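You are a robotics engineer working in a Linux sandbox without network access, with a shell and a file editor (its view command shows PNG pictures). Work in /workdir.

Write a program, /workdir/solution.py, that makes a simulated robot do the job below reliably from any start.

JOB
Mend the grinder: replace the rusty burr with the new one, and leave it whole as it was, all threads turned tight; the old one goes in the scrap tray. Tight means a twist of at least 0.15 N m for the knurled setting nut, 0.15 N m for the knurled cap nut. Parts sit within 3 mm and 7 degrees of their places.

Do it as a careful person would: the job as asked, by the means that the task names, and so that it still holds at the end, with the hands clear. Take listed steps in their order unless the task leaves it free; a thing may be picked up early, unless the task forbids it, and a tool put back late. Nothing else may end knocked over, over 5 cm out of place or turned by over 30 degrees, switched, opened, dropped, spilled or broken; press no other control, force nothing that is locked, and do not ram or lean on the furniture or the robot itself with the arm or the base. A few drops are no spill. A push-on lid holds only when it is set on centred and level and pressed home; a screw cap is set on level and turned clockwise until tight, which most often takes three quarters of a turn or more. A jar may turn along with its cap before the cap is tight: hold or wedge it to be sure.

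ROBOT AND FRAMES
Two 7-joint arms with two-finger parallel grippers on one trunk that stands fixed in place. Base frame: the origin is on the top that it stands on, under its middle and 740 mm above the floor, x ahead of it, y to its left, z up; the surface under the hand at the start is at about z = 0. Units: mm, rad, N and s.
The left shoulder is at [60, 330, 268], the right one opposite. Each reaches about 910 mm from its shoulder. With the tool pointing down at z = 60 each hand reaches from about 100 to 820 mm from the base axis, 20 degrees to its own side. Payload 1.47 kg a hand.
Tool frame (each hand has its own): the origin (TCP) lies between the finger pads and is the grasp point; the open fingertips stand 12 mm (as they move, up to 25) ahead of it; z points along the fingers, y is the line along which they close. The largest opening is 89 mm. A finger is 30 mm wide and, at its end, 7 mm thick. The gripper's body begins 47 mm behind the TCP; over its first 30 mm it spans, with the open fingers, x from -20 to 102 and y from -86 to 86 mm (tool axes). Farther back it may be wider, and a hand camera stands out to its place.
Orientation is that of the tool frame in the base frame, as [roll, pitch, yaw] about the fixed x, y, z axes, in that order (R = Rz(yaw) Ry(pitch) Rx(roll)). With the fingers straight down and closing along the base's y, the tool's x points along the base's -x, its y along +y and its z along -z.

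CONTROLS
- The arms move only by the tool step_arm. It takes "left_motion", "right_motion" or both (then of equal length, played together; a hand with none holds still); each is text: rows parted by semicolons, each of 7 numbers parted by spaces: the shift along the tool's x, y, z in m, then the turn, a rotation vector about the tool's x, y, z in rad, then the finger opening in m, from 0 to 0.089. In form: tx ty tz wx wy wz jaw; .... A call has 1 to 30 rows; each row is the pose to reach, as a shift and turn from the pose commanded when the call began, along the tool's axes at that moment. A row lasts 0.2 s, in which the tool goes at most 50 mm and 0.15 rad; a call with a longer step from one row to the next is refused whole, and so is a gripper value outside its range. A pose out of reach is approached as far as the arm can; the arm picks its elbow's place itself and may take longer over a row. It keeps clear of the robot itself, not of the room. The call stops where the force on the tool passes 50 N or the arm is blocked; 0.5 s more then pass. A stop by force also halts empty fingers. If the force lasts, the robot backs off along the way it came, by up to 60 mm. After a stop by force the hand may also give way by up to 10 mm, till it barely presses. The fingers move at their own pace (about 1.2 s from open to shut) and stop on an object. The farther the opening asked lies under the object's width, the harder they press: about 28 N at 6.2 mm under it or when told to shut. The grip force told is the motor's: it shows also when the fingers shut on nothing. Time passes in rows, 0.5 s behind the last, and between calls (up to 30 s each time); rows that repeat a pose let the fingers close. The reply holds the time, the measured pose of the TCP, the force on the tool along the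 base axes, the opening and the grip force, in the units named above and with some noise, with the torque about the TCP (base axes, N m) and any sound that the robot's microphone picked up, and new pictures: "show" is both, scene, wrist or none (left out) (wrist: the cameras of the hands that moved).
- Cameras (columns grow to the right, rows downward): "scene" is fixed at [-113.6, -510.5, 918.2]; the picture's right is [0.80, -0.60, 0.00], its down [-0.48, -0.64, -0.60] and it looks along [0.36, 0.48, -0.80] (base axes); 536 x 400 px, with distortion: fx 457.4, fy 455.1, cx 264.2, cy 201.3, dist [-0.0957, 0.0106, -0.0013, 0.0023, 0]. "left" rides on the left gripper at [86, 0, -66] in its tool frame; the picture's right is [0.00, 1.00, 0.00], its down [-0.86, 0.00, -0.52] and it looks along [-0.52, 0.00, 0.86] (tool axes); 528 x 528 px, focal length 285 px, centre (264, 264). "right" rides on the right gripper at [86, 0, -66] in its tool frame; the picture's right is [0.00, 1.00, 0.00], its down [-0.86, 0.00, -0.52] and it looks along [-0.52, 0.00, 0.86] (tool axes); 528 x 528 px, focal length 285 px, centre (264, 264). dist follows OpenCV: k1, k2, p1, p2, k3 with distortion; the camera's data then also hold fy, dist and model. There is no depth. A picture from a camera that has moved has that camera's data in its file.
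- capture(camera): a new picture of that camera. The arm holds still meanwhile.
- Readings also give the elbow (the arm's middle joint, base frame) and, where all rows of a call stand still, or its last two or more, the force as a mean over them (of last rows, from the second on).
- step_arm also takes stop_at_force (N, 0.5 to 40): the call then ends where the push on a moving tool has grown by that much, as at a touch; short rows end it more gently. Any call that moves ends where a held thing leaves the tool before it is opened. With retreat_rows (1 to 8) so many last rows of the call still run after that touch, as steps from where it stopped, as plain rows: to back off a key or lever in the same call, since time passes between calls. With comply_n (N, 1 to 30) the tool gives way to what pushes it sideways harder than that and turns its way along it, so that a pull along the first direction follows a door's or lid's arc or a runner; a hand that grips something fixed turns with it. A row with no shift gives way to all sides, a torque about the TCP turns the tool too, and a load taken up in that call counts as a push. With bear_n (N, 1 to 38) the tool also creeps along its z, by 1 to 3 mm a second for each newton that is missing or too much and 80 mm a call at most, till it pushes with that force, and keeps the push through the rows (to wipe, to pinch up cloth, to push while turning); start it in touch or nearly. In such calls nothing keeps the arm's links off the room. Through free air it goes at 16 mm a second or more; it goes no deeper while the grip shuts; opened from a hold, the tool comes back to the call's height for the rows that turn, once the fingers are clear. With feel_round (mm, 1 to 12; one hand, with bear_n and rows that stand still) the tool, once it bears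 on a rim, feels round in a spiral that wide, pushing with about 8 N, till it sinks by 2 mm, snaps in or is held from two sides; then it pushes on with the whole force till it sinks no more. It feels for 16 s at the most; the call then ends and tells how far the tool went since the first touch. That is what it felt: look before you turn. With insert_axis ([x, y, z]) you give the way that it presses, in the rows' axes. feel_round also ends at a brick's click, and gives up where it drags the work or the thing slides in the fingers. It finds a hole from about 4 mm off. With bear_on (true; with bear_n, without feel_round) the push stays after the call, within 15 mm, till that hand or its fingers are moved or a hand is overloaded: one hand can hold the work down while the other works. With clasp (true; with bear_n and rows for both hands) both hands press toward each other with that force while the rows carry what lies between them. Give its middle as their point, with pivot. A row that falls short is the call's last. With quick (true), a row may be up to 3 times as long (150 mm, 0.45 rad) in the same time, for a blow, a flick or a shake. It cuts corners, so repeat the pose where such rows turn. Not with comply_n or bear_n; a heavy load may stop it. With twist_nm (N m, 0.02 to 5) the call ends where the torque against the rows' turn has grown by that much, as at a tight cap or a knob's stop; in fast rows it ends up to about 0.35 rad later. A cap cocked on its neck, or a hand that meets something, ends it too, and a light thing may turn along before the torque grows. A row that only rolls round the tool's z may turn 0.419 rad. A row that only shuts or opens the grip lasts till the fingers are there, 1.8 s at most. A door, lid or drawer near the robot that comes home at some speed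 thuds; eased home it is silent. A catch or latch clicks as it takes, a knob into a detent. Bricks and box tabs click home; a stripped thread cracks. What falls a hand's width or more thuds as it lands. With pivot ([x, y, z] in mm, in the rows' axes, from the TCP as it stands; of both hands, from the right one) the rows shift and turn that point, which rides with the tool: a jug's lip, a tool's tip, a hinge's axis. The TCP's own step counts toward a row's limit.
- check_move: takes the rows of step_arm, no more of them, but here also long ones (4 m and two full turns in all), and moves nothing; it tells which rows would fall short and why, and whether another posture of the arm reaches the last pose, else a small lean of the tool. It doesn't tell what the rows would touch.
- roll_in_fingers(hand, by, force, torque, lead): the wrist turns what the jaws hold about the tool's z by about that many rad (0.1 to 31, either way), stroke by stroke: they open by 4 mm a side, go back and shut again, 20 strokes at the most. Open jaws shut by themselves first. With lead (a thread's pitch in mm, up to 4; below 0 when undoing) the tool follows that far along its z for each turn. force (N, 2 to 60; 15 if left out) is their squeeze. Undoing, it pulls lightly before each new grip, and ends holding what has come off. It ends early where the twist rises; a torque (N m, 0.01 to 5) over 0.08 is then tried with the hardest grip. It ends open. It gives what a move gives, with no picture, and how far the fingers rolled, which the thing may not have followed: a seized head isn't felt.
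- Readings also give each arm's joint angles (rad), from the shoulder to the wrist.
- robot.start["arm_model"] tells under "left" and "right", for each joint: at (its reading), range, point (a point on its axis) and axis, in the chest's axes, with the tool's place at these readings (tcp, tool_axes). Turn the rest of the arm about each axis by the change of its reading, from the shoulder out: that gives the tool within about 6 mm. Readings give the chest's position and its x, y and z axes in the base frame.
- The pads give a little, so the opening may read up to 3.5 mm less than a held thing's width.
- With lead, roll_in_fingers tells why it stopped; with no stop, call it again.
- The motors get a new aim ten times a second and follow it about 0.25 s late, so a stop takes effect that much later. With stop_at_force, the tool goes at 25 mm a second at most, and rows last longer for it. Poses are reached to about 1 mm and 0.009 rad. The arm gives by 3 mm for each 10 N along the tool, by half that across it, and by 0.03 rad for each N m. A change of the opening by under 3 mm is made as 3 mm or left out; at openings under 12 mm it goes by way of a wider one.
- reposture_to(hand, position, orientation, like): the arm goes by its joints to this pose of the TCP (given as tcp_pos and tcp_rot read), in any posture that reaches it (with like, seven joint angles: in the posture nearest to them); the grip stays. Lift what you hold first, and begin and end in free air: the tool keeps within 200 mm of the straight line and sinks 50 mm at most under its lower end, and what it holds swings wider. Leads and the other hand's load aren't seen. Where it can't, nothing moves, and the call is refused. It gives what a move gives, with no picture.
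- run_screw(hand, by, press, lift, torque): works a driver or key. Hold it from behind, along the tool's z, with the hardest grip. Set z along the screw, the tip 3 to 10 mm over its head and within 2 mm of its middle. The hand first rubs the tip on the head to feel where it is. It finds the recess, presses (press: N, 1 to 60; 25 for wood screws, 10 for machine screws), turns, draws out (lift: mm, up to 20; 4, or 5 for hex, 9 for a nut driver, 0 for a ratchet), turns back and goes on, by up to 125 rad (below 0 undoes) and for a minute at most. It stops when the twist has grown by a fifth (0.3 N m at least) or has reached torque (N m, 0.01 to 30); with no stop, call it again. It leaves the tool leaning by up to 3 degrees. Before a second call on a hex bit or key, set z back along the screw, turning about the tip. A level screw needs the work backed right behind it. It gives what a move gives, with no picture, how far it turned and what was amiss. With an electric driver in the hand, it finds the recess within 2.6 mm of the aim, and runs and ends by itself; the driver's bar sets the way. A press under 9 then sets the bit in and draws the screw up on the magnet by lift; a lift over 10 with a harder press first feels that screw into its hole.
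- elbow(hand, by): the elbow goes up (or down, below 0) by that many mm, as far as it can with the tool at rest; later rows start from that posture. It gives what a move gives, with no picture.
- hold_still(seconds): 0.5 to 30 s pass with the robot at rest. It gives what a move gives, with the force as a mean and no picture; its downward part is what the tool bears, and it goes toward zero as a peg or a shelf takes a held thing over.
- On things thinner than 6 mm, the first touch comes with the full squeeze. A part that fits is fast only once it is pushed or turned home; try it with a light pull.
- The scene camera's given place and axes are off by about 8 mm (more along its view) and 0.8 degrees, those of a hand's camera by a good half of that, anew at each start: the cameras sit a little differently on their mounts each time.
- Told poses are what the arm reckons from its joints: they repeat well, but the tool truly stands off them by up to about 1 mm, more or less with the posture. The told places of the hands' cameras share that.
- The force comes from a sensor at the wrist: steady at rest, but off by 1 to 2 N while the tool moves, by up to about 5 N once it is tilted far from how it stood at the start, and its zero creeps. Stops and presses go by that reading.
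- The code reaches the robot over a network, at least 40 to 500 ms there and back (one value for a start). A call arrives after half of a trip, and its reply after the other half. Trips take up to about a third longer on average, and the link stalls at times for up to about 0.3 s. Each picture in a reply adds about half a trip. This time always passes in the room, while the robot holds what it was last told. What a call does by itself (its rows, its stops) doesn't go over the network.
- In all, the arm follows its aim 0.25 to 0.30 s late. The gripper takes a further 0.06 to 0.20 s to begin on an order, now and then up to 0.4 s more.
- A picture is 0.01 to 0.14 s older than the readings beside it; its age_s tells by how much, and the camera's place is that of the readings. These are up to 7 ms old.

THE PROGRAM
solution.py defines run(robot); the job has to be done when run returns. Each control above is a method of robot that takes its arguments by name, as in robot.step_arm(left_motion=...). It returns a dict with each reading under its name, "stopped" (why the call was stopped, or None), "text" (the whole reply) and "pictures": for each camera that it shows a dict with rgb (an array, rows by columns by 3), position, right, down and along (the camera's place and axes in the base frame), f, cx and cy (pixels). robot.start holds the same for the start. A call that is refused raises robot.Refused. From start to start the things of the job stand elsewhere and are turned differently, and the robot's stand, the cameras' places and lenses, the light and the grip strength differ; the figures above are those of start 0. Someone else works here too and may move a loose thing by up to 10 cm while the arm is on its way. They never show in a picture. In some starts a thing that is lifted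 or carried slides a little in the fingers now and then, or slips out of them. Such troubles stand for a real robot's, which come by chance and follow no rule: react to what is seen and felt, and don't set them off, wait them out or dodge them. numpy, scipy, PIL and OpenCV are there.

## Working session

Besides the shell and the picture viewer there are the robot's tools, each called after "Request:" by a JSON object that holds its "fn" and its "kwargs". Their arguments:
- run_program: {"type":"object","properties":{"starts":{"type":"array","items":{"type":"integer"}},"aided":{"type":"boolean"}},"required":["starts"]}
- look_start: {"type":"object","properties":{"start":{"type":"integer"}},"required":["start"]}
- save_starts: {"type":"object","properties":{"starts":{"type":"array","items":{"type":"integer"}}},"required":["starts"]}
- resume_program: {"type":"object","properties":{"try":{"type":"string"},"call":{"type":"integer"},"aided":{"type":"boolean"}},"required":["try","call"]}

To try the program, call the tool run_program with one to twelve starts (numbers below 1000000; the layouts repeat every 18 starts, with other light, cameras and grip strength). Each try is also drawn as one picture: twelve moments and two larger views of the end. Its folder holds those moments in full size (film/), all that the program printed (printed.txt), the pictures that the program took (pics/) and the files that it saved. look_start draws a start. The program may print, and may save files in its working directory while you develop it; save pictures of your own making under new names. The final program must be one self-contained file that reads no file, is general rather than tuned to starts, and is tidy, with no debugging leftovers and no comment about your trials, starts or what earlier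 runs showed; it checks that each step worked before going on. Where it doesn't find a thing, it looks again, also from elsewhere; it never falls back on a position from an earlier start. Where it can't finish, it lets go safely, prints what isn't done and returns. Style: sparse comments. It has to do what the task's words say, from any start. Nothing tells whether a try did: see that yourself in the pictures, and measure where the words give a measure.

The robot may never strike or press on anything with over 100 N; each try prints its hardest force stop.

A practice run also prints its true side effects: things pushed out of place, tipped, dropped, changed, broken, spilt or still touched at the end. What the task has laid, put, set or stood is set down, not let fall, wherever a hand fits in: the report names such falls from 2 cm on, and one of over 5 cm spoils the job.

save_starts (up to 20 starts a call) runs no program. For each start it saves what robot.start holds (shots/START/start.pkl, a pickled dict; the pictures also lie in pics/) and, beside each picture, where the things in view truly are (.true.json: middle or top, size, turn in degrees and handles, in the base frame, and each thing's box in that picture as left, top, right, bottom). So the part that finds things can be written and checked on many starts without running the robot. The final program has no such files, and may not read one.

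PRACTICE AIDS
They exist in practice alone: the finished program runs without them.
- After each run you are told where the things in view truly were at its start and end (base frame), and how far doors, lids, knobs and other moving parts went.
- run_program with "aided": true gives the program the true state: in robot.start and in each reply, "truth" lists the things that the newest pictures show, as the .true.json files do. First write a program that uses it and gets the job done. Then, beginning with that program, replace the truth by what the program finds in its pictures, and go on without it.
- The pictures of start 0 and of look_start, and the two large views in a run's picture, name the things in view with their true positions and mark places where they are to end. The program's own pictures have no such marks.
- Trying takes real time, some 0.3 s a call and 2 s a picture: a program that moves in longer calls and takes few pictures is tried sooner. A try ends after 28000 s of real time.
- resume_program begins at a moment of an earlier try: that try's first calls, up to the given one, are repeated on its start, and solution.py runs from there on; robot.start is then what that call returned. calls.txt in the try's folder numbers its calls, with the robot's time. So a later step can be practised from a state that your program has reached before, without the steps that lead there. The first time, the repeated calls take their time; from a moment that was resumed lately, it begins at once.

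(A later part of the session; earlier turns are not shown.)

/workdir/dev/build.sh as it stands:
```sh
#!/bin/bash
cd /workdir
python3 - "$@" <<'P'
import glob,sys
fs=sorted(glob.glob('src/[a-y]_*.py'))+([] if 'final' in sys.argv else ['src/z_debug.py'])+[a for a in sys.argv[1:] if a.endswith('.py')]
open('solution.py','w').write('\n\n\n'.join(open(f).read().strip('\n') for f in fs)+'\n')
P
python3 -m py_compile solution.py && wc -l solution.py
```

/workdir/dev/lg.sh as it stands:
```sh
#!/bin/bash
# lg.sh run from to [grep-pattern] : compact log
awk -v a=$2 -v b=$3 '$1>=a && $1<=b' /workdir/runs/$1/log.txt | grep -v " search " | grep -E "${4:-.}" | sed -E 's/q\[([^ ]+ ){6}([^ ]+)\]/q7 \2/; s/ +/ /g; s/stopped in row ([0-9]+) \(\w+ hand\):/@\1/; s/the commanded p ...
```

```bash
cd /workdir; sed -n 381,720p src/f_job.py; cat src/z_debug.py; cat dev/x5.py
```

```text
        trials = []
        for tilt in np.arange(-5, 6) * 0.06:
            pose = view.tool @ Pose(pivot - rot_y(tilt) @ pivot, rot_y(tilt)) @ hand.hold
            scores = view.scan(part.solids, pose, shifts, spacing=1.5) - 0.006 * np.linalg.norm(shifts, axis=1)
            trials.append((scores.max() - 0.3 * abs(tilt), Pose(pose.p + shifts[scores.argmax()], pose.R)))
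        pose = max(trials, key=lambda trial: trial[0])[1]
        pose = refine([view], part.solids, pose, [1, 0.3, 1, 0.005, 0.03, 0.05 * bool(part.shape.period)], view.tool)
        if view.score(part.solids, pose) < 0.3:
            return False
        sunk = before.p[2] - pose.p[2]
        if abs(sunk) < 2.5:
            # The camera judges distance less well than the height at the grip was known.
            ray = pose.place(part.points.mean(axis=0)) - view.camera.p
            pose = Pose(pose.p + 0.8 * sunk * ray / ray[2], pose.R)
        hand.hold = view.tool.inverse() @ pose
        askew = math.acos(min(1.0, (facing(0, part.lean) @ hand.hold.R)[2, 2]))
        return abs(sunk) < 5 and askew < (0.06 if part.pitch else 0.2)

    def rise(self, hand):
        """Go straight up, giving way where the held part binds on the shaft."""
        for _ in range(5):
            if not hand.move(hand.high(hand.pose), step=5, stop_at_force=6):
                return
            hand.shift(0.15 * at(hand.force, 0) - 2 * UP)
        raise Setback("the hand could not rise freely")

    def take(self, part, to=None):
        """Get a part into a hand, standing, from wherever it is."""
        places = [] if to is None else [to]
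        for _ in range(8):
            if self.hand.part is part:
                return self.hand
            if part in self.fitted:
                self.lift_off(self.use_hand(*places), part)
            elif part.lost:
                self.locate(part)
            elif part.pose.tilt > 0.3:
                self.stand_up(self.use_hand(part.pose.p), part)
            else:
                self.pick_up(self.use_hand(part.pose.p, *places), part)
        raise Setback(f"the {part.name} could not be taken")

    def pick_up(self, hand, part):
        before = part.pose
        axes = self.best_grip(hand, part, before, (0.3, 0.0, -0.3))
        hand.jaw = part.width + 20
        hand.travel(grip_pose(part, before.p + 45 * UP, axes))
        if self.spot(hand.look(), part, 14) and flat_distance(before.p, part.pose.p) < 6:
            self.grip(hand, part, part.pose, rot_z(part.pose.yaw - before.yaw) @ axes if part.shape.period else axes)
            hand.shift(15 * UP, step=8)
            if abs(lean_of(axes) - part.lean) > 0.01:
                self.park(hand)

    def stand_up(self, hand, part):
        """Take a fallen part from the side that is up, and tip it toward its foot as far as the wrist allows."""
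        pose, waist = part.pose, part.pose.place(part.shape.waist)
        points, axis = pose.place(part.points), pose.R[:, 2]
        top = math.atan2(axis[1], axis[0])
        options = []
        for heading in top + (np.arange(12) * PI / 6 if pose.tilt > 2.95 else np.array([0, PI])):
            for lean in (0.26, 0.0, -0.35):
                R = facing(heading, lean)
                lowest = max(points[:, 2].min(), 0) + 1.5 + 15 * abs(math.sin(lean))
                beyond = min(10, (waist[2] - lowest) / math.cos(lean))
                grip = Pose(waist + (beyond - fingertip(min(part.shape.girth - 15, 70))) * R[:, 2], R)
                if grip.local(points)[:, 2].min() > -42:
                    options.append(grip)
                    break
        goal = self.roomiest(hand, options, part.shape.girth, part,
                             lambda grip: 100 * (pose.tilt < 2.95 and abs(wrap(grip.yaw - top)) > 1))
        hand.jaw = part.shape.girth
        hand.travel(Pose(goal.p + (points[:, 2].max() + 15 - waist[2]) * UP, goal.R))
        part.lost = True
        self.close_in(hand, goal, 7.0)
        hand.shut_on(part, anyhow=True)
        hand.hold = hand.measured.inverse() @ pose
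        hand.shift(15 * UP, step=8)
        R = max((facing(0, lean) for lean in np.arange(-0.96, 0.27, 0.02)), key=lambda R: (R @ hand.hold.R)[2, 2])
        tool = Pose(-middle_of(part, Pose(np.zeros(3), R) @ hand.hold), R)
        try:
            self.set_down(hand, self.parking(hand, tool, (-1.8, -1.5, -1.2, 1.2, 1.5, 1.8)), 20.0)
        except Setback:
            if hand.part:
                self.set_down(hand, goal, 20.0)
            raise
        finally:
            part.lost = True
        self.inspect(part, at(middle_of(part, part.pose), 0))

    def set_down(self, hand, goal, slack=12.0):
        """Lower the held part till it touches, near this pose of the tool, and let go."""
        part = hand.part
        hand.travel(Pose(goal.p + 42 * UP, goal.R))
        touched = hand.shift(-32 * UP, step=5, stop_at_force=3) or hand.shift(-18 * UP, step=2, stop_at_force=3)
        if not touched or hand.measured.p[2] > goal.p[2] + slack:
            self.table.bare &= ~self.table.disc(hand.held.p, 30)
            raise Setback(f"the {part.name} did not meet the surface where it should")
        hand.let_go()
        hand.shift(-48 * hand.pose.R[:, 2])

    def stand_on(self, hand, foot, heading):
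        """Stand the held part on a point, and see that it stays there."""
        part = hand.part
        hand.travel(hand.pose_for(foot + 42 * UP, heading, 0.15))
        self.check_hold(hand, hand.look())
        self.set_down(hand, hand.pose_for(foot, heading, 0.15))
        part.pose = upright(at(part.pose.p, foot[2]), part.pose.yaw)
        if not self.spot(hand.look(), part, 10):
            raise Setback(f"the {part.name} does not stand where it was put")

    def park(self, hand):
        goal = self.parking(hand, hand.pose_for(np.zeros(3), 0.0), np.arange(-2.0, 2.1, 0.5))
        self.stand_on(hand, at((goal @ hand.hold).p, 0), goal.yaw)

    # ------------------------------------------------------------ taking apart

    def take_off(self, part):
        if part is self.old_burr:
            self.scrap(self.take(part, self.tray.p))
        else:
            self.park(self.take(part))

    def hover(self, hand, part, axes):
        """Look at the grinder from above it, ready to go down on a part; gives the view."""
        hand.jaw = part.width + 20
        hand.travel(grip_pose(part, at(self.grinder.p, CLEAR_HEIGHT + 3 - part.tip), axes))
        view = hand.look()
        self.check_grinder(view, part)
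        return view

    def lift_off(self, hand, part):
        before = self.grinder @ part.seated
        axes = self.best_grip(hand, part, before)
        view = self.hover(hand, part, axes)
        height = self.on_grinder(view, part) or part.seat
        if height < part.seat + 4 and not part.pitch:
            height = part.seat
        if part.shape.period:
            self.note_yaw(view, part)
            axes = rot_z(wrap(self.grinder.yaw + part.yaw - before.yaw, PI)) @ axes
        if part.pitch:
            hand.spin(-hand.STROKE - hand.roll)
            axes = facing(hand.pose.yaw)
        try:
            self.grip(hand, part, self.grinder @ upright(height * UP, part.yaw), axes)
        except Setback:
            if self.on_grinder(view, part) is None:
                self.fitted.remove(part)
                part.pose, part.lost = self.grinder, True
            raise
        if part.pitch:
            self.unscrew(hand, part)
        self.fitted.remove(part)
        part.lost = False
        self.rise(hand)

    def unscrew(self, hand, part):
        for _ in range(12):
            angle = hand.STROKE - hand.roll
            level = hand.pose.p[2] + part.pitch * angle / (2 * PI)
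            hand.spin(angle, level + 1 - hand.pose.p[2], rest=3)
            if not self.threaded(hand):
                return
            hand.regrip(at(self.grinder.p, level), -hand.STROKE)
        raise Setback(f"the {part.name} did not come free")

    def threaded(self, hand):
        """Pull lightly to feel whether the nut is held by its thread."""
        for _ in range(2):
            if hand.force[2] - hand.tare[2] < -2.0:
                return True
            hand.shift(1.2 * UP, rest=3)
        return hand.force[2] - hand.tare[2] < -2.0

    def scrap(self, hand):
        part = hand.part
        for twist, z in ((0.0, 260), (1.3, 300), (-1.3, 300), (0.0, 380)):
            heading = hand.bearing(self.tray.p) + twist
            hand.travel(hand.high(Pose(upright(self.tray.p, heading).place([50, 0, z]), facing(heading, part.lean))))
            tray = find_patch(hand.look(), "red", 26, (110, 130))
            if tray:
                break
        else:
            raise Setback("the scrap tray was not found")
        self.tray, foot = tray, tray.place(TRAY_FLOOR * UP)
        self.stand_on(hand, foot, heading_of(self.best_grip(hand, part, upright(foot))))
        if part.pose.p[2] != TRAY_FLOOR or flat_distance(part.pose.p, tray.p) > 35:
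            raise Setback("the rusty burr is not in the tray")

    # ------------------------------------------------------------ putting together

    def put_on(self, part):
        if part.pose is None:
            self.find_spare(part)
        hand = self.take(part)
        self.slip_on(hand, part)
        if part.pitch:
            self.screw_on(hand, part)
        else:
            self.fitted.append(part)
        hand.release()
        self.verify(hand, part)

    def find_spare(self, part):
        hand = self.use_hand(self.mat.p)
        hand.jaw = 89.0
        part.pose = upright(at(self.mat.p, MAT_TOP))
        self.spot(self.look_down(hand, self.mat.p, 150), part, 60)

    def verify(self, hand, part):
        """See that a part sits at its height and is turned as it was."""
        view = hand.look()
        self.check_grinder(view, part)
        height = self.on_grinder(view, part)
        if height is None:
            view = self.hover(hand, part, facing(hand.bearing(self.grinder.p), part.lean))
            height = self.on_grinder(view, part)
        if height is None or abs(height - part.seat) > (6 if part is self.crank else 3):
            raise Setback(f"the {part.name} does not sit in its place")
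        if part.shape.period:
            self.note_yaw(view, part)
            if abs(wrap(part.yaw - part.home_yaw, part.shape.period)) > 0.07:
                raise Setback(f"the {part.name} is not turned as it was")

    def slip_on(self, hand, part):
        """Lower the held part over the shaft till it rests on its seat or on the start of its thread."""
        if part.shape.period:
            part.yaw = part.home_yaw
            heading = hand.heading_for(self.grinder.yaw + part.yaw)
        else:
            heading = heading_of(self.best_grip(hand, part, self.grinder @ part.seated))
        hand.travel(hand.pose_for(at(self.grinder.p, CLEAR_HEIGHT), heading, 0.03))
        view = hand.look()
        if not self.check_hold(hand, view):
            self.park(hand)
            raise Setback(f"the {part.name} did not sit well in the fingers")
        self.check_grinder(view)
        if part.shape.period:
            heading = hand.heading_for(self.grinder.yaw + part.yaw)
        if part.pitch:
            hand.spin(hand.STROKE - hand.roll)
            heading = hand.pose.yaw
        rest, entry = part.seat + part.thread, SHAFT_TOP - (50 if part is self.hopper else 0)
        level, offset = entry + 4, np.zeros(3)
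        for attempt in range(12):
            hand.move(hand.pose_for(at(self.grinder.p + offset, level), heading, 0.03), rest=3)
            if level > entry:
                hand.tare = hand.force
            hand.shift((rest - 6 - level) * UP, step=3, stop_at_force=4 if level > entry else 7)
            if hand.held.p[2] < min(rest + 4, entry - 1.7):
                return
            level, push = hand.held.p[2] + 3, at(hand.force - hand.tare, 0)
            hand.shift(3 * UP)
            if level < entry:
                offset = at(hand.held.p - self.grinder.p, 0) + 0.12 * push + rot_z(2.4 * attempt) @ [0.4, 0, 0]
            elif np.linalg.norm(push) > 0.7 and np.linalg.norm(offset) < 2.5:
                offset = offset + push / np.linalg.norm(push)
            else:
                offset = rot_z(2.4 * attempt) @ [1.5 + 0.12 * attempt, 0, 0]
        raise Setback(f"the {part.name} did not go over the shaft")

    def screw_on(self, hand, part):
        about = at(hand.hold.p, 0)
        for stroke in range(14):
            angle, rate = hand.STROKE + hand.roll, 0.25 if stroke < 5 and not hand.held.p[2] < part.seat + 1.5 else 0.1
            firm = hand.spin(-angle, -part.pitch * angle / (2 * PI), rate, about, twist_nm=0.1)
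            level = hand.pose.p[2]
            if part not in self.fitted:
                if not firm and not self.threaded(hand):
                    raise Setback(f"the thread of the {part.name} did not catch")
                self.fitted.append(part)
            if firm and self.tighten(hand):
                if hand.held.p[2] > part.seat + 3.5:
                    raise Setback(f"the {part.name} binds before it is down")
                part.tight = True
                return
            hand.regrip(at(self.grinder.p, level), hand.STROKE)
            about = np.zeros(3)
        raise Setback(f"the {part.name} did not tighten")

    def tighten(self, hand):
        """Turn in small steps, reading the twist at rest; where the fingers slip, a little less has to do."""
        most = 0.0
        for _ in range(16):
            if most > TIGHT or hand.roll < -hand.STROKE - 0.15:
                break
            hand.spin(-0.05, rest=2)
            most = max(most, hand.torque[2])
        return most > 0.7 * TIGHT

    def line_up(self, crank):
        """The cap nut drags the crank round: ease the nut, shut the fingers round the knob's place, tighten again."""
        hand, cap = self.use_hand(), self.cap
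        for _ in range(4):
            heading = self.grinder.yaw + crank.home_yaw
            heading += PI * (abs(wrap(heading - hand.bearing(self.grinder.p))) > PI / 2)
            self.note_yaw(self.hover(hand, cap, facing(heading)), crank)
            askew = abs(wrap(crank.yaw - crank.home_yaw)) > 0.07
            if not askew and cap.tight:
                return
            if askew and cap.tight:
                self.grip(hand, cap, self.grinder @ cap.seated, facing(heading))
                cap.tight = False
                hand.spin(min(0.9, hand.STROKE - hand.roll), 0.2, 0.1, rest=1)
                hand.release()
            if askew:
                knob = (self.grinder @ upright(crank.seat * UP, crank.home_yaw + 0.03)).place([72, 0, 17])
                hand.jaw = 80.0
                hand.travel(grip_pose(crank, at(knob, CLEAR_HEIGHT), facing(heading)))
                self.close_in(hand, grip_pose(crank, knob, facing(heading)))
                hand.set_jaw(24.0)
                hand.set_jaw(45.0)
                self.hover(hand, cap, facing(heading))
            hand.spin(hand.STROKE - hand.roll)
            self.grip(hand, cap, self.grinder @ cap.seated, facing(hand.pose.yaw))
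            self.screw_on(hand, cap)
            hand.release()
        raise Setback("the crank is not turned as it was")


def run(robot):
    repair = Repair(robot)
    try:
        repair.run()
    except Setback:
        print("Not done:", ", ".join(f"{step.__name__.replace('_', ' ')} the {part.name}" for step, part in repair.plan))
    repair.leave()

# ---- development hooks
import pickle as _pk, traceback as _tb, functools as _ft
np.set_printoptions(suppress=True, precision=1, linewidth=250)
_LOG = open("log.txt", "w"); _S = dict(n=0, t=0.0, calls=0, truth={}, depth=0, step='')
_NAMES = {"hopper": "brass hopper", "crank": "grinder crank", "setting nut": "knurled setting nut", "cap nut": "knurled cap nut"}
def _log(*a):
    _LOG.write("%4d %6.1f " % (_S['calls'], _S['t']) + " ".join(str(x) for x in a) + "\n"); _LOG.flush()
_print = print
def print(*a):
    _log("!!", *a); _print("c%d t%.0f" % (_S['calls'], _S['t']), _S['step'], *a)
def _P(P): return "%s y%.1f t%.1f" % (P.p, math.degrees(P.yaw), math.degrees(P.tilt))
def _T(name):
    t = _S['truth'].get(_NAMES.get(name, name))
    return "TRUE[%s y%s t%s z%s]" % (t['centre'][:2], t['yaw'], t['tilt'], t['foot_top_z']) if t else ""
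class _Robot:
    def __init__(s, r): s.r = r; s.start = r.start; s.Refused = r.Refused
    def __getattr__(s, k):
        def call(**kw):
            _S['calls'] += 1
            r = getattr(s.r, k)(**kw); _S['t'] = r.get('clock', _S['t']); _S['reply'] = r
            if k == 'capture': _S['truth'] = {t['name']: t for t in r.get('truth') or []}
            if k == 'check_move' and 'fall short' in r['text']: _log('check', r['text'][:130])
            if k == 'step_arm':
                h = 'left' if 'left_motion' in kw else 'right'; rows = kw[h + '_motion'].split(';'); l = np.array(rows[-1].split(), float)
                st = (r['stopped'] or '').replace('the force on the tool changed by as much as was asked', 'touch').replace("; the commanded pose now lies on the row's line, as far along as the tool got", '')
                _log("   mv", h[0], len(rows), l[:3] * 1000, "%.2f" % l[5], "->", r[h + '_tcp_pos'], "q[%s]" % " ".join("%.2f" % q for q in r[h + '_joint angles']), "F", np.array(r.get(h + '_mean force', r[h + '_ft_force'])), "Tz", r[h + '_torque'][2], "o", r[h + '_opening'], st[:250],
                     *([x for x in r['text'].split('\n') if 'ound' in x or 'heard' in x or 'microphone' in x][:1]))
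            return r
        return call
_look = Hand.look
def _look2(self):
    v = _look(self); _S['n'] += 1; name = "%03d_%s" % (_S['n'], self.name[0]); p = _S['reply']['pictures'][self.name]
    _pk.dump({'pic': {k: x for k, x in p.items() if k != 'rgb'}, 'truth': _S['truth'], 'tool': tuple(v.tool), 'mount': tuple(self.mount), 'open': self.opening, 'step': _S['step'],
              'part': self.part and self.part.name, 'hold': self.hold and tuple(self.hold), 'grinder': _S['job'].grinder and tuple(_S['job'].grinder), 'fitted': [(q.name, q.yaw) for q in _S['job'].fitted],
              'loose': [(q.name, tuple(q.pose)) for q in _S['job'].loose(None)], 'bare': np.packbits(_S['job'].table.bare), 'tray': _S['job'].tray and tuple(_S['job'].tray), 'mat': _S['job'].mat and tuple(_S['job'].mat)}, open(name + '.pkl', 'wb'))
    cv2.imwrite(name + '.png', p['rgb'][..., ::-1]); _log("look", name, v.tool.p); return v
Hand.look = _look2
def _trace(owner, name, after=None):
    f = getattr(owner, name) if owner else globals()[name]
    @_ft.wraps(f)
    def g(*a, **k):
        if not after:
            label = name + " " + " ".join(x.name for x in a if isinstance(x, Part)); _log("==", label)
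            if name in ('take_off', 'put_on', 'line_up'): _S['step'] = label
        r = f(*a, **k)
        if after: _log(name, after(r, *a))
        return r
    setattr(owner, name, g) if owner else globals().__setitem__(name, g)
for _n in "take_off put_on pick_up stand_on lift_off unscrew slip_on screw_on scrap back_off stand_up locate inspect verify plan_search leave line_up".split(): _trace(Repair, _n)
_trace(None, 'search', lambda r, v, sh, ar, rad, *a: "r%d %.2f %s" % (rad, r[0], _P(r[1])))
_trace(None, 'guesses', lambda r, v, p, pl, *a: "n%d " % len(pl) + " | ".join("%.2f %s t%.0f" % (x[0], middle_of(p, x[1])[:2].round(), math.degrees(x[1].tilt)) for x in r[:3]) + " " + _T(p.name))
_trace(Repair, 'inspect', lambda r, s, p, pl: "%s %s %s mid %s %s" % (p.name, r, _P(p.pose), middle_of(p, p.pose), _T(p.name)))
_trace(Repair, 'calibrate', lambda r, s, h: "%s mount %s %s grinder %s %s" % (h.name, h.mount.p - h.told_mount.p, np.degrees(turn_between(h.told_mount.R, h.mount.R)), _P(s.grinder), _T('hand grinder')))
_trace(Repair, 'check_grinder', lambda r, s, v, *a: "%s %s" % (_P(s.grinder), _T('hand grinder')))
_trace(Repair, 'on_grinder', lambda r, s, v, p: "%s %s %s" % (p.name, r, _T(p.name)))
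_trace(Repair, 'note_yaw', lambda r, s, v, p: "%s %.1f %s" % (p.name, math.degrees(wrap(p.yaw + s.grinder.yaw)), _T(p.name)))
_trace(Repair, 'spot', lambda r, s, v, p, *a: "%s %s %s %s" % (p.name, r, _P(p.pose), _T(p.name)))
_trace(Repair, 'check_hold', lambda r, s, h, v: "%s %s hold %s %.2f world %s %s" % (h.part.name, r, h.hold.p, v.score(h.part.solids, v.tool @ h.hold), _P(v.tool @ h.hold), _T(h.part.name)))
_trace(Repair, 'parking', lambda r, s, h, *a: "%s %s tw %.1f crowd %.0f" % (h.part.name, r.p, wrap(r.yaw - h.bearing(r.p)), s.crowding(h.part)(r.place(h.points(40)))))
_trace(Repair, 'best_grip', lambda r, s, h, p, f, *a: "%s %s tw %.1f lean %.2f crowd %.0f" % (h.name, p.name, wrap(heading_of(r) - h.bearing(f.p)), lean_of(r), s.crowding(p)(grip_pose(p, f.p, r).place(h.points(p.width + 12)))))
_init = Repair.__init__
def _init2(self, robot): _S['job'] = self; _init(self, robot)
Repair.__init__ = _init2
_run = run
def run(robot):
    try: _run(_Robot(robot))
    except Exception:
        _log(_tb.format_exc()); _print(_tb.format_exc()[-500:])
    _print("end t%.0f calls %d" % (_S['t'], _S['calls']))
def print(*a): _log("!!", *a)
_drops={}; _stand_on=Repair.stand_on; _slip_on=Repair.slip_on
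def _drop(self,hand,foot):
    part=hand.part; _drops[part.name]=_drops.get(part.name,0)+1
    h=_rng.uniform(50,170); heading=hand.pose.yaw if flat_distance(foot,hand.pose.p)<30 else hand.bearing(foot)+_rng.uniform(-1,1)
    hand.travel(hand.pose_for(at(foot,206),heading))
    G=hand.pose_for(at(foot,h),heading); G=Pose(G.p+25*UP,G.R@turn([_rng.uniform(-0.3,0.3),_rng.uniform(-0.5,0.5),0]))
    try: hand.move(G,stop_at_force=5,step=5)
    except Setback: pass
    part.pose,part.lost=upright(at(hand.held.p,0)),True; hand.part=None; hand.set_jaw(60.0); hand.robot.hold_still(seconds=2)
    _log('DROP',part.name,_drops[part.name],part.pose.p,round(h))
    raise Setback('dropped')
def _stand_on2(self,hand,foot,heading):
    if _drops.get(hand.part.name,0)<2: _drop(self,hand,foot)
    return _stand_on(self,hand,foot,heading)
def _slip_on2(self,hand,part):
    if _drops.get(part.name,0)<2: _drop(self,hand,self.mat.p if not _drops.get(part.name) else hand.pose.p)
    return _slip_on(self,hand,part)
Repair.stand_on=_stand_on2; Repair.slip_on=_slip_on2
def _run(robot):
    global _rng
    _rng=np.random.default_rng(int(robot.start['pictures']['left']['rgb'].sum()))
    R=Repair(robot); R.persist(R.survey); R.persist(R.note_crank); out=[]
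    for step,part in R.plan[:7]:
        t=_S['t']
        try: R.persist(step,part); out.append('ok')
        except Setback as e:
            out.append('FAIL '+part.name); _log('FAIL',part.name,e)
            if part in R.fitted: break
            R.back_off(); R.hand.part=None; part.lost=True
    _print(out)
```

```bash
cd /workdir; cp -r src dev/src_018; dev/build.sh; cat dev/g.sh; nproc
```

```text
1603 solution.py
g () 
{ 
    dev/lg.sh $1 $2 $3 "${4:-.}" 400 | grep -vE "^ *[0-9]+ [0-9.]+ (check |look)" | sed -E 's/^ *([0-9]+) [0-9.]+ /\1 /; s/ Tz [-0-9.]+//; s/mv ([lr]) /\1/; s/ -> /→/' | cut -c1-${5:-130}
}
2
```

Request:
{"fn": "run_program", "kwargs": {"starts": [13,6,9,15,19,20,22,25], "aided": true}}

```text
start 13: the program ran to its end; ended at 936 s after 431 calls; force stops 0; side effects: none; picture: runs/019_start13/film.png
truly, at the start (base frame, mm): hand grinder middle [177.0, 126.0, 91.0], turned -34.0 degrees; new burr middle [215.0, -178.0, 23.0], turned -90.0 degrees; spacer sleeve middle [177.0, 126.0, 122.0], turned -34.0 degrees; brass hopper middle [177.0, 126.0, 114.0], turned -34.0 degrees; grinder crank middle [208.0, 105.0, 175.0], turned -34.0 degrees; knurled setting nut middle [177.0, 126.0, 152.0], turned -34.0 degrees; knurled cap nut middle [177.0, 126.0, 180.0], turned -34.0 degrees; rusty burr middle [177.0, 126.0, 97.0], turned -34.0 degrees; mill scrap top [210.0, 431.0, 4.0], turned -87.0 degrees; leaflet middle [509.0, 352.0, 753.0], turned -90.0 degrees; leaflet middle [471.0, 110.0, 133.0], turned -80.0 degrees; scrap tray middle [210.0, 431.0, 15.0], turned -87.0 degrees; hand grinder drawer middle [168.0, 112.0, 28.0], slid to 0.0 (shut 0.0, open 60.0)
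truly, at the end (base frame, mm): hand grinder middle [178.0, 126.0, 91.0], turned -34.0 degrees; new burr middle [178.0, 126.0, 97.0], turned 51.0 degrees; brass hopper middle [179.0, 125.0, 114.0], turned -34.0 degrees; grinder crank middle [208.0, 105.0, 175.0], turned -33.0 degrees; knurled setting nut middle [178.0, 126.0, 152.0], turned 52.0 degrees; knurled cap nut middle [178.0, 126.0, 180.0], turned 135.0 degrees; rusty burr middle [213.0, 431.0, 21.0], turned -3.0 degrees; mill scrap top [210.0, 431.0, 4.0], turned -87.0 degrees; leaflet middle [509.0, 352.0, 753.0], turned -90.0 degrees; scrap tray middle [210.0, 431.0, 15.0], turned -87.0 degrees; yellow t-shirt middle [463.0, 491.0, 32.0], its own corners (two of the hem, then the upper outer ends) [[384.0, 487.0, 1.0], [456.0, 495.0, 1.0], [512.0, 393.0, 1.0], [408.0, 568.0, 1.0]], the middle of its top edge [547.0, 469.0, 5.0], 21% lying open
truly, parts that move: hand grinder drawer slides from 0 (shut) to 60 (open) mm: 0 at the start, 0 to 0 on the way, 0 at the end
end t936 calls 431

start 6: the program ran to its end; ended at 953 s after 459 calls; force stops 1, the hardest at 50 N; side effects: none; picture: runs/019_start6/film.png
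truly, at the start (base frame, mm): hand grinder middle [178.0, -128.0, 91.0], turned -111.0 degrees; new burr middle [265.0, -378.0, 23.0], turned -90.0 degrees; brass hopper middle [178.0, -128.0, 114.0], turned -111.0 degrees; grinder crank middle [165.0, -163.0, 175.0], turned -111.0 degrees; knurled setting nut middle [178.0, -128.0, 152.0], turned -111.0 degrees; knurled cap nut middle [178.0, -128.0, 180.0], turned -111.0 degrees; rusty burr middle [178.0, -128.0, 97.0], turned -111.0 degrees; mill scrap top [262.0, 208.0, 4.0], turned -95.0 degrees; leaflet middle [559.0, 152.0, 753.0], turned -90.0 degrees; leaflet middle [526.0, -76.0, 133.0], turned -92.0 degrees; spares mat middle [265.0, -378.0, 3.0], turned -90.0 degrees; checked napkin middle [498.0, -454.0, 22.0], its own corners [[586.0, -397.0, 1.0], [525.0, -505.0, 1.0], [519.0, -530.0, 1.0], [391.0, -335.0, 1.0]], 26% lying open
truly, at the end (base frame, mm): hand grinder middle [178.0, -128.0, 91.0], turned -111.0 degrees; new burr middle [178.0, -128.0, 97.0], turned 22.0 degrees; spacer sleeve middle [178.0, -129.0, 122.0], turned -172.0 degrees; brass hopper middle [178.0, -129.0, 114.0], turned -111.0 degrees; grinder crank middle [166.0, -163.0, 175.0], turned -110.0 degrees; knurled setting nut middle [178.0, -128.0, 152.0], turned -54.0 degrees; knurled cap nut middle [178.0, -128.0, 180.0], turned 33.0 degrees; rusty burr middle [262.0, 208.0, 21.0], turned -39.0 degrees; mill scrap top [262.0, 208.0, 4.0], turned -95.0 degrees; spares mat middle [265.0, -378.0, 3.0], turned -90.0 degrees; yellow t-shirt middle [513.0, 291.0, 32.0], its own corners (two of the hem, then the upper outer ends) [[434.0, 287.0, 1.0], [506.0, 295.0, 1.0], [562.0, 193.0, 1.0], [458.0, 368.0, 1.0]], the middle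 of its top edge [597.0, 269.0, 5.0], 21% lying open; scrap tray middle [262.0, 208.0, 15.0], turned -95.0 degrees; checked napkin middle [498.0, -454.0, 22.0], its own corners [[586.0, -397.0, 1.0], [525.0, -505.0, 1.0], [519.0, -530.0, 1.0], [391.0, -335.0, 1.0]], 26% lying open; leaflet middle [559.0, 152.0, 753.0], turned -90.0 degrees
truly, parts that move: hand grinder drawer slides from 0 (shut) to 60 (open) mm: 0 at the start, 0 to 0 on the way, 0 at the end
c411 t875 line_up crank the left arm fell short
end t952 calls 459

start 9: the program ran to its end; ended at 1225 s after 649 calls; force stops 0; side effects: none; picture: runs/019_start9/film.png
truly, at the start (base frame, mm): hand grinder middle [215.0, 86.0, 91.0], turned -161.0 degrees; new burr middle [265.0, -178.0, 23.0], turned -90.0 degrees; spacer sleeve middle [215.0, 86.0, 122.0], turned -161.0 degrees; brass hopper middle [215.0, 86.0, 114.0], turned -161.0 degrees; grinder crank middle [180.0, 73.0, 175.0], turned -161.0 degrees; knurled setting nut middle [215.0, 86.0, 152.0], turned -161.0 degrees; knurled cap nut middle [215.0, 86.0, 180.0], turned -161.0 degrees; rusty burr middle [215.0, 86.0, 97.0], turned -161.0 degrees; mill scrap top [264.0, 429.0, 4.0], turned -91.0 degrees; yellow t-shirt middle [513.0, 491.0, 32.0], its own corners (two of the hem, then the upper outer ends) [[434.0, 487.0, 1.0], [506.0, 495.0, 1.0], [562.0, 393.0, 1.0], [458.0, 568.0, 1.0]], the middle of its top edge [597.0, 469.0, 5.0], 21% lying open; scrap tray middle [264.0, 429.0, 15.0], turned -91.0 degrees; leaflet middle [520.0, 109.0, 133.0], turned -95.0 degrees
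truly, at the end (base frame, mm): hand grinder middle [209.0, 70.0, 91.0], turned -147.0 degrees; new burr middle [209.0, 69.0, 97.0], turned -36.0 degrees; brass hopper middle [209.0, 70.0, 114.0], turned -146.0 degrees; grinder crank middle [178.0, 50.0, 175.0], turned -148.0 degrees; knurled setting nut middle [209.0, 70.0, 152.0], turned -22.0 degrees; knurled cap nut middle [209.0, 70.0, 180.0], turned -85.0 degrees; rusty burr middle [272.0, 428.0, 21.0], turned -92.0 degrees; mill scrap top [264.0, 429.0, 4.0], turned -91.0 degrees; scrap tray middle [264.0, 429.0, 15.0], turned -91.0 degrees; yellow t-shirt middle [513.0, 491.0, 32.0], its own corners (two of the hem, then the upper outer ends) [[434.0, 487.0, 1.0], [506.0, 495.0, 1.0], [562.0, 393.0, 1.0], [458.0, 568.0, 1.0]], the middle of its top edge [597.0, 469.0, 5.0], 21% lying open
truly, parts that move: hand grinder drawer slides from 0 (shut) to 60 (open) mm: 0 at the start, 0 to 0 on the way, 0 at the end
c408 t861 line_up crank the grinder has moved
c418 t877 line_up crank the grinder has moved
c558 t1084 line_up crank the crank is not turned as it was
end t1225 calls 649

start 15: the program ran to its end; ended at 1062 s after 498 calls; force stops 0; side effects: none; picture: runs/019_start15/film.png
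truly, at the start (base frame, mm): hand grinder middle [191.0, -144.0, 91.0], turned -160.0 degrees; new burr middle [265.0, -378.0, 23.0], turned -90.0 degrees; brass hopper middle [191.0, -144.0, 114.0], turned -160.0 degrees; grinder crank middle [156.0, -157.0, 175.0], turned -160.0 degrees; knurled setting nut middle [191.0, -144.0, 152.0], turned -160.0 degrees; knurled cap nut middle [191.0, -144.0, 180.0], turned -160.0 degrees; rusty burr middle [191.0, -144.0, 97.0], turned -160.0 degrees; mill scrap top [236.0, 175.0, 4.0], turned -76.0 degrees; leaflet middle [526.0, -62.0, 133.0], turned -82.0 degrees; hand grinder drawer middle [186.0, -128.0, 28.0], slid to -0.0 (shut 0.0, open 60.0); checked napkin middle [498.0, -454.0, 22.0], its own corners [[587.0, -396.0, 1.0], [525.0, -505.0, 1.0], [519.0, -530.0, 1.0], [391.0, -335.0, 1.0]], 26% lying open; spares mat middle [265.0, -378.0, 3.0], turned -90.0 degrees; scrap tray middle [236.0, 175.0, 15.0], turned -76.0 degrees
truly, at the end (base frame, mm): hand grinder middle [191.0, -144.0, 91.0], turned -160.0 degrees; new burr middle [190.0, -145.0, 97.0], turned 61.0 degrees; spacer sleeve middle [191.0, -145.0, 122.0], turned -139.0 degrees; brass hopper middle [190.0, -145.0, 114.0], turned -161.0 degrees; grinder crank middle [156.0, -157.0, 175.0], turned -160.0 degrees; knurled setting nut middle [191.0, -144.0, 152.0], turned -107.0 degrees; knurled cap nut middle [191.0, -144.0, 180.0], turned -109.0 degrees; rusty burr middle [237.0, 174.0, 21.0], turned -13.0 degrees; mill scrap top [236.0, 175.0, 4.0], turned -76.0 degrees; spares mat middle [265.0, -378.0, 3.0], turned -90.0 degrees; checked napkin middle [498.0, -454.0, 22.0], its own corners [[587.0, -396.0, 1.0], [525.0, -505.0, 1.0], [519.0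, -530.0, 1.0], [391.0, -335.0, 1.0]], 26% lying open
truly, parts that move: hand grinder drawer slides from 0 (shut) to 60 (open) mm: -0 at the start, -0 to -0 on the way, 0 at the end
c277 t536 put_on hopper the hopper has left the left hand
end t1062 calls 498

start 19: the program ran to its end; ended at 1018 s after 459 calls; force stops 0; side effects: none; picture: runs/019_start19/film.png
truly, at the start (base frame, mm): hand grinder middle [305.0, 129.0, 91.0], turned -125.0 degrees; new burr middle [315.0, -178.0, 23.0], turned -90.0 degrees; spacer sleeve middle [305.0, 129.0, 122.0], turned -125.0 degrees; brass hopper middle [305.0, 129.0, 114.0], turned -125.0 degrees; grinder crank middle [284.0, 98.0, 175.0], turned -125.0 degrees; knurled setting nut middle [305.0, 129.0, 152.0], turned -125.0 degrees; knurled cap nut middle [305.0, 129.0, 180.0], turned -125.0 degrees; rusty burr middle [305.0, 129.0, 97.0], turned -125.0 degrees; mill scrap top [306.0, 396.0, 4.0], turned -97.0 degrees; scrap tray middle [306.0, 396.0, 15.0], turned -97.0 degrees; yellow t-shirt middle [563.0, 491.0, 32.0], its own corners (two of the hem, then the upper outer ends) [[484.0, 487.0, 1.0], [556.0, 495.0, 1.0], [612.0, 393.0, 1.0], [509.0, 568.0, 1.0]], the middle of its top edge [647.0, 469.0, 5.0], 21% lying open; hand grinder drawer middle [292.0, 138.0, 28.0], slid to 0.0 (shut 0.0, open 60.0)
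truly, at the end (base frame, mm): hand grinder middle [306.0, 129.0, 91.0], turned -125.0 degrees; new burr middle [305.0, 130.0, 97.0], turned -51.0 degrees; spacer sleeve middle [306.0, 129.0, 122.0], turned 151.0 degrees; brass hopper middle [305.0, 129.0, 114.0], turned -126.0 degrees; grinder crank middle [285.0, 99.0, 175.0], turned -124.0 degrees; knurled setting nut middle [306.0, 129.0, 152.0], turned 66.0 degrees; knurled cap nut middle [306.0, 129.0, 180.0], turned 27.0 degrees; rusty burr middle [312.0, 394.0, 21.0], turned -101.0 degrees; mill scrap top [306.0, 396.0, 4.0], turned -97.0 degrees; scrap tray middle [306.0, 396.0, 15.0], turned -97.0 degrees
truly, parts that move: hand grinder drawer slides from 0 (shut) to 60 (open) mm: 0 at the start, 0 to 0 on the way, 0 at the end
c251 t546 put_on spacer sleeve the spacer sleeve did not sit well in the fingers
end t1018 calls 459

start 20: the program ran to its end; ended at 880 s after 441 calls; force stops 0; side effects: none; picture: runs/019_start20/film.png
truly, at the start (base frame, mm): hand grinder middle [179.0, -140.0, 91.0], turned -138.0 degrees; new burr middle [265.0, -378.0, 23.0], turned -90.0 degrees; brass hopper middle [179.0, -140.0, 114.0], turned -138.0 degrees; grinder crank middle [151.0, -165.0, 175.0], turned -138.0 degrees; knurled setting nut middle [179.0, -140.0, 152.0], turned -138.0 degrees; knurled cap nut middle [179.0, -140.0, 180.0], turned -138.0 degrees; rusty burr middle [179.0, -140.0, 97.0], turned -138.0 degrees; mill scrap top [248.0, 197.0, 4.0], turned -73.0 degrees; leaflet middle [545.0, -70.0, 133.0], turned -90.0 degrees; hand grinder drawer middle [167.0, -127.0, 28.0], slid to -0.0 (shut 0.0, open 60.0); checked napkin middle [498.0, -454.0,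 22.0], its own corners [[586.0, -397.0, 1.0], [525.0, -505.0, 1.0], [519.0, -530.0, 1.0], [391.0, -335.0, 1.0]], 26% lying open; spares mat middle [265.0, -378.0, 3.0], turned -90.0 degrees; scrap tray middle [248.0, 197.0, 15.0], turned -73.0 degrees
truly, at the end (base frame, mm): hand grinder middle [179.0, -140.0, 91.0], turned -138.0 degrees; new burr middle [179.0, -141.0, 97.0], turned -17.0 degrees; spacer sleeve middle [179.0, -141.0, 122.0], turned -81.0 degrees; brass hopper middle [179.0, -141.0, 114.0], turned -138.0 degrees; grinder crank middle [149.0, -162.0, 175.0], turned -144.0 degrees; knurled setting nut middle [179.0, -140.0, 152.0], turned -81.0 degrees; knurled cap nut middle [179.0, -140.0, 180.0], turned -43.0 degrees; rusty burr middle [252.0, 187.0, 21.0], turned -113.0 degrees; mill scrap top [248.0, 197.0, 4.0], turned -73.0 degrees; hand grinder drawer middle [168.0, -127.0, 28.0], slid to 0.0 (shut 0.0, open 60.0); spares mat middle [265.0, -378.0, 3.0], turned -90.0 degrees; checked napkin middle [498.0, -454.0, 22.0], its own corners [[586.0, -397.0, 1.0], [525.0, -505.0, 1.0], [519.0, -530.0, 1.0], [391.0, -335.0, 1.0]], 26% lying open
truly, parts that move: hand grinder drawer slides from 0 (shut) to 60 (open) mm: -0 at the start, -0 to -0 on the way, 0 at the end
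c414 t858 line_up crank the left arm fell short
c417 t861 line_up crank the left arm fell short
c420 t863 line_up crank the left arm fell short
c423 t866 line_up crank the left arm fell short
c426 t868 line_up crank the left arm fell short
c429 t870 line_up crank the left arm fell short
c432 t873 line_up crank the left arm fell short
c432 t873 line_up crank Not done: line up the crank
c435 t875 line_up crank the left arm fell short
c438 t878 line_up crank the left arm fell short
c441 t880 line_up crank the left arm fell short
end t880 calls 441

start 22: the program ran to its end; ended at 280 s after 155 calls; force stops 0; side effects: mill cap is still touched; picture: runs/019_start22/film.png
truly, at the start (base frame, mm): hand grinder middle [200.0, 82.0, 91.0], turned -110.0 degrees; new burr middle [265.0, -178.0, 23.0], turned -90.0 degrees; spacer sleeve middle [200.0, 82.0, 122.0], turned -110.0 degrees; brass hopper middle [200.0, 82.0, 114.0], turned -110.0 degrees; grinder crank middle [187.0, 47.0, 175.0], turned -110.0 degrees; knurled setting nut middle [200.0, 82.0, 152.0], turned -110.0 degrees; knurled cap nut middle [200.0, 82.0, 180.0], turned -110.0 degrees; rusty burr middle [200.0, 82.0, 97.0], turned -110.0 degrees; mill scrap top [237.0, 390.0, 4.0], turned -77.0 degrees; leaflet middle [534.0, 105.0, 133.0], turned -86.0 degrees; scrap tray middle [237.0, 390.0, 15.0], turned -77.0 degrees
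truly, at the end (base frame, mm): hand grinder middle [198.0, 82.0, 91.0], turned -110.0 degrees; new burr middle [265.0, -178.0, 23.0], turned -90.0 degrees; spacer sleeve middle [198.0, 82.0, 122.0], turned -110.0 degrees; brass hopper middle [198.0, 82.0, 114.0], turned -110.0 degrees; grinder crank middle [186.0, 46.0, 173.0], turned -108.0 degrees; knurled setting nut middle [198.0, 82.0, 153.0], turned -110.0 degrees; knurled cap nut middle [198.0, 82.0, 187.0], turned 82.0 degrees; rusty burr middle [198.0, 82.0, 97.0], turned -110.0 degrees; mill scrap top [237.0, 390.0, 4.0], turned -77.0 degrees; hand grinder drawer middle [182.0, 88.0, 28.0], slid to 0.0 (shut 0.0, open 60.0); spares mat middle [265.0, -178.0, 3.0], turned -90.0 degrees; leaflet middle [534.0, 105.0, 133.0], turned -86.0 degrees; scrap tray middle [237.0, 390.0, 15.0], turned -77.0 degrees
truly, parts that move: hand grinder drawer slides from 0 (shut) to 60 (open) mm: 0 at the start, 0 to 0 on the way, 0 at the end
c71 t172 take_off cap nut the hand could not rise freely
c81 t184 take_off cap nut the hand could not rise freely
c91 t197 take_off cap nut the hand could not rise freely
c101 t210 take_off cap nut the hand could not rise freely
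c111 t223 take_off cap nut the hand could not rise freely
c121 t236 take_off cap nut the hand could not rise freely
c131 t249 take_off cap nut the hand could not rise freely
c131 t249 take_off cap nut Not done: take off the cap nut, take off the crank, take off the setting nut, take off the hopper, take off the spacer sleeve, take off the rusty burr, put on the new burr, put on the spacer sleeve, put on the hopper, put on the setting nut, put on the crank, put on the cap nut, line up the crank
c135 t254 take_off cap nut the left arm fell short
c145 t266 take_off cap nut the hand could not rise freely
c155 t279 take_off cap nut the hand could not rise freely
end t279 calls 155

start 25: the program ran to its end; ended at 1019 s after 417 calls; force stops 0; side effects: none; picture: runs/019_start25/film.png
truly, at the start (base frame, mm): hand grinder middle [261.0, 95.0, 91.0], turned -66.0 degrees; new burr middle [265.0, -178.0, 23.0], turned -90.0 degrees; spacer sleeve middle [261.0, 95.0, 122.0], turned -66.0 degrees; brass hopper middle [261.0, 95.0, 114.0], turned -66.0 degrees; grinder crank middle [276.0, 61.0, 175.0], turned -66.0 degrees; knurled setting nut middle [261.0, 95.0, 152.0], turned -66.0 degrees; knurled cap nut middle [261.0, 95.0, 180.0], turned -66.0 degrees; rusty burr middle [261.0, 95.0, 97.0], turned -66.0 degrees; mill scrap top [261.0, 378.0, 4.0], turned -88.0 degrees; leaflet middle [521.0, 82.0, 133.0], turned -94.0 degrees; scrap tray middle [261.0, 378.0, 15.0], turned -88.0 degrees; hand grinder drawer middle [245.0, 88.0, 28.0], slid to -0.0 (shut 0.0, open 60.0)
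truly, at the end (base frame, mm): hand grinder middle [261.0, 95.0, 91.0], turned -66.0 degrees; new burr middle [262.0, 95.0, 97.0], turned -86.0 degrees; spacer sleeve middle [262.0, 94.0, 122.0], turned 172.0 degrees; brass hopper middle [262.0, 94.0, 114.0], turned -67.0 degrees; grinder crank middle [275.0, 61.0, 175.0], turned -67.0 degrees; knurled setting nut middle [261.0, 95.0, 152.0], turned 118.0 degrees; knurled cap nut middle [261.0, 95.0, 180.0], turned 73.0 degrees; rusty burr middle [262.0, 376.0, 21.0], turned -10.0 degrees; mill scrap top [261.0, 378.0, 4.0], turned -88.0 degrees; scrap tray middle [261.0, 378.0, 15.0], turned -88.0 degrees; yellow t-shirt middle [513.0, 491.0, 32.0], its own corners (two of the hem, then the upper outer ends) [[434.0, 487.0, 1.0], [506.0, 495.0, 1.0], [562.0, 393.0, 1.0], [459.0, 568.0, 1.0]], the middle of its top edge [597.0, 469.0, 5.0], 21% lying open
truly, parts that move: hand grinder drawer slides from 0 (shut) to 60 (open) mm: -0 at the start, -0 to -0 on the way, 0 at the end
end t1018 calls 417
```

```bash
cd /workdir; source dev/g.sh; g 019_start22 28 75 . 175
```

```text
28 check_grinder [199.4 81.7 0. ] y70.0 t0.0 TRUE[[200,82] y-110.0 t0 z[0,181]]
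28 on_grinder cap nut 170.0 TRUE[[200,82] y-110.0 t0 z[170,190]]
29 l7 [0. 0. 0.] 2.77→[199.6,80.9,234.1] q7 -2.45 F [0. 0.4 -0.2] o 46.4 
30 l4 [0.2 0.1 0. ] 0.00→[199.7,81,234.1] q7 -2.45 F [0.1 0.4 -0. ] o 37.6 
31 l8 [0.1 0.1 36.9] -0.00→[199.3,82,197.5] q7 -2.45 F [-0.1 -0.1 0.3] o 37.6 
32 l3 [0. 0. 0.] 0.00→[199.4,82.1,197.9] q7 -2.45 F [-0. 0.1 0.3] o 25.9 
32 == unscrew cap nut
33 l16 [0. 0. -2.] -5.25→[199.8,82.2,198.8] q7 2.09 F [2.3 2.4 1.1] o 25.9 
34 l4 [-0. -0. -1.2] 0.00→[199.5,82.3,198.9] q7 2.09 F [3.2 0.3 -3.2] o 25.9 
35 l18 [-0.1 -0. 2.2] 4.89→[199.3,81.8,198.4] q7 -2.13 F [0. 0.5 0.2] o 35.3 
36 l3 [0. 0. 0.] 0.00→[199.3,81.9,198.4] q7 -2.13 F [0.2 1.1 0.1] o 25.2 
37 l16 [0. 0. -2.] -4.93→[199.8,82.2,199.5] q7 2.13 F [2.2 1.2 0.2] o 25.2 
38 l4 [-0. 0. -1.2] 0.00→[199.7,82.2,199.5] q7 2.13 F [3.7 1.1 -0.8] o 25.2 
39 l4 [-0. 0. -1.2] 0.00→[199.5,82.2,199.5] q7 2.13 F [3.6 0.4 -2.8] o 25.2 
40 l19 [-0.1 -0.1 3.2] 4.93→[199.3,82,199.1] q7 -2.12 F [0.1 0.4 0. ] o 34.4 
41 l3 [0. 0. 0.] 0.00→[199.2,81.8,200.2] q7 -2.12 F [0.2 0.8 0.3] o 25.9 
42 l16 [0. 0. -2.] -4.92→[199.6,82,201] q7 2.12 F [2.6 3. 1.5] o 25.9 
43 l4 [-0. 0. -1.2] 0.00→[199.6,82,201.1] q7 2.12 F [3.1 2. -0.8] o 25.9 
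44 l4 [-0. 0. -1.2] 0.00→[199.4,82,201.1] q7 2.13 F [3.8 0.4 -5.2] o 25.9 
45 l19 [-0.1 0. 3.4] 4.93→[199.3,81.5,200.6] q7 -2.12 F [0.1 0.3 -0.1] o 35.3 
46 l3 [0. 0. 0.] 0.00→[199.3,81.8,200.6] q7 -2.12 F [0.2 1.2 0.1] o 25.6 
47 l16 [0. 0. -2.] -4.92→[199.6,82,201.6] q7 2.11 F [2.9 3. 0.1] o 25.6 
48 l4 [-0. 0. -1.2] 0.00→[199.7,82,201.6] q7 2.11 F [1.1 0.1 -3. ] o 25.6 
49 l18 [0. 0. 2.2] 4.91→[199.6,81.6,201.8] q7 -2.11 F [0.1 0.7 -0.2] o 34.7 
50 l3 [0. 0. 0.] 0.00→[199.6,81.9,201.7] q7 -2.11 F [0.2 1.8 -0.1] o 25.6 
51 l15 [0. 0. -2.] -4.91→[199.9,81.8,202.7] q7 2.12 F [0.6 0.6 -2. ] o 25.6 
52 l4 [-0. 0. -1.2] 0.00→[199.9,81.8,202.7] q7 2.12 F [0.6 -0.5 -5. ] o 25.6 
53 l18 [-0. -0.2 2. ] 4.92→[199.4,81.1,202.8] q7 -2.12 F [-0.1 0.5 -0.1] o 34.7 
54 l3 [0. 0. 0.] 0.00→[199.4,81.6,202.7] q7 -2.12 F [0.2 2.2 0.1] o 25.9 
55 l15 [0. 0. -2.] -4.92→[199.9,81.9,204] q7 2.12 F [3.3 2.9 -0.8] o 25.9 
56 l4 [0. 0. -1.2] 0.00→[199.8,81.9,204] q7 2.12 F [4.2 2. -3.1] o 25.9 
57 l18 [0.1 0. 2.2] 4.92→[198.8,81.7,203.4] q7 -2.11 F [0.1 0.3 -0.2] o 35.3 
58 l3 [0. 0. 0.] 0.00→[198.9,82,203.4] q7 -2.11 F [0.3 1.2 0. ] o 25.2 
59 l15 [0. 0. -2.] -4.91→[199.4,82.4,204.7] q7 2.12 F [2.8 2.8 -0.3] o 25.2 
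60 l4 [-0. 0. -1.2] 0.00→[199.5,82.4,204.7] q7 2.12 F [4. 1.8 -0.3] o 25.2 
61 l4 [-0. 0. -1.2] 0.00→[199.2,82.4,204.7] q7 2.12 F [4. 1.2 -2. ] o 25.2 
62 l6 [-0. 0.1 -26. ] 0.00→[198.4,83,205.4] q7 2.12 F [-3.4 5.3 -0.1] o 25.2 @3 touch
63 l1 [0.8 -0.4 2. ] 0.00→[198.4,83,205.4] q7 2.12 F [-4. 7.1 3.7] o 25.2 
64 l7 [-0. 0.1 -30.6] 0.00→[198.3,83,205.4] q7 2.12 F [-1.3 3.4 -2.1] o 25.2 @3 touch
65 l1 [0.5 -0.1 2. ] 0.00→[198.3,83,205.4] q7 2.12 F [-2.7 5.4 2.6] o 25.2 
66 l7 [-0. 0.1 -30.6] 0.00→[198.2,83,205.4] q7 2.11 F [-1.6 3.4 -1.8] o 25.2 @3 touch
67 l1 [0.5 -0.2 2. ] 0.00→[198.2,83,205.4] q7 2.11 F [-2.8 5.1 2.6] o 25.2 
68 l7 [-0. 0.1 -30.6] 0.00→[198.2,83,205.4] q7 2.11 F [-1.4 2.9 -1.8] o 25.2 @3 touch
69 l1 [0.5 -0.2 2. ] 0.00→[198.2,83,205.4] q7 2.11 F [0.6 1.4 2.8] o 25.2 
70 l7 [-0. 0.1 -30.6] 0.00→[198.2,83,205.4] q7 2.11 F [1.7 0.6 -1. ] o 25.2 @3 touch
71 l1 [0.1 0.3 2. ] 0.00→[198.1,83,205.4] q7 2.11 F [1.9 0.1 3.4] o 25.2 
71 !! the hand could not rise freely
71 == back_off 
72 l7 [-0. 0.1 -30.6] 0.00→[198.1,83,205.5] q7 2.12 F [1.8 -0.3 -0.5] o 25.2 @3 touch
73 l1 [-0.1 0.2 2. ] 0.00→[198.1,83,205.5] q7 2.11 F [2.2 -0.6 3.6] o 25.2 
74 l7 [-0. 0.1 -30.5] 0.00→[198.1,83,205.5] q7 2.12 F [2.6 -0.8 -1.3] o 25.2 @3 touch
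75 l1 [-0.2 0.4 2. ] 0.00→[198.1,83,205.5] q7 2.12 F [-0.1 2.1 4.5] o 25.2 
```

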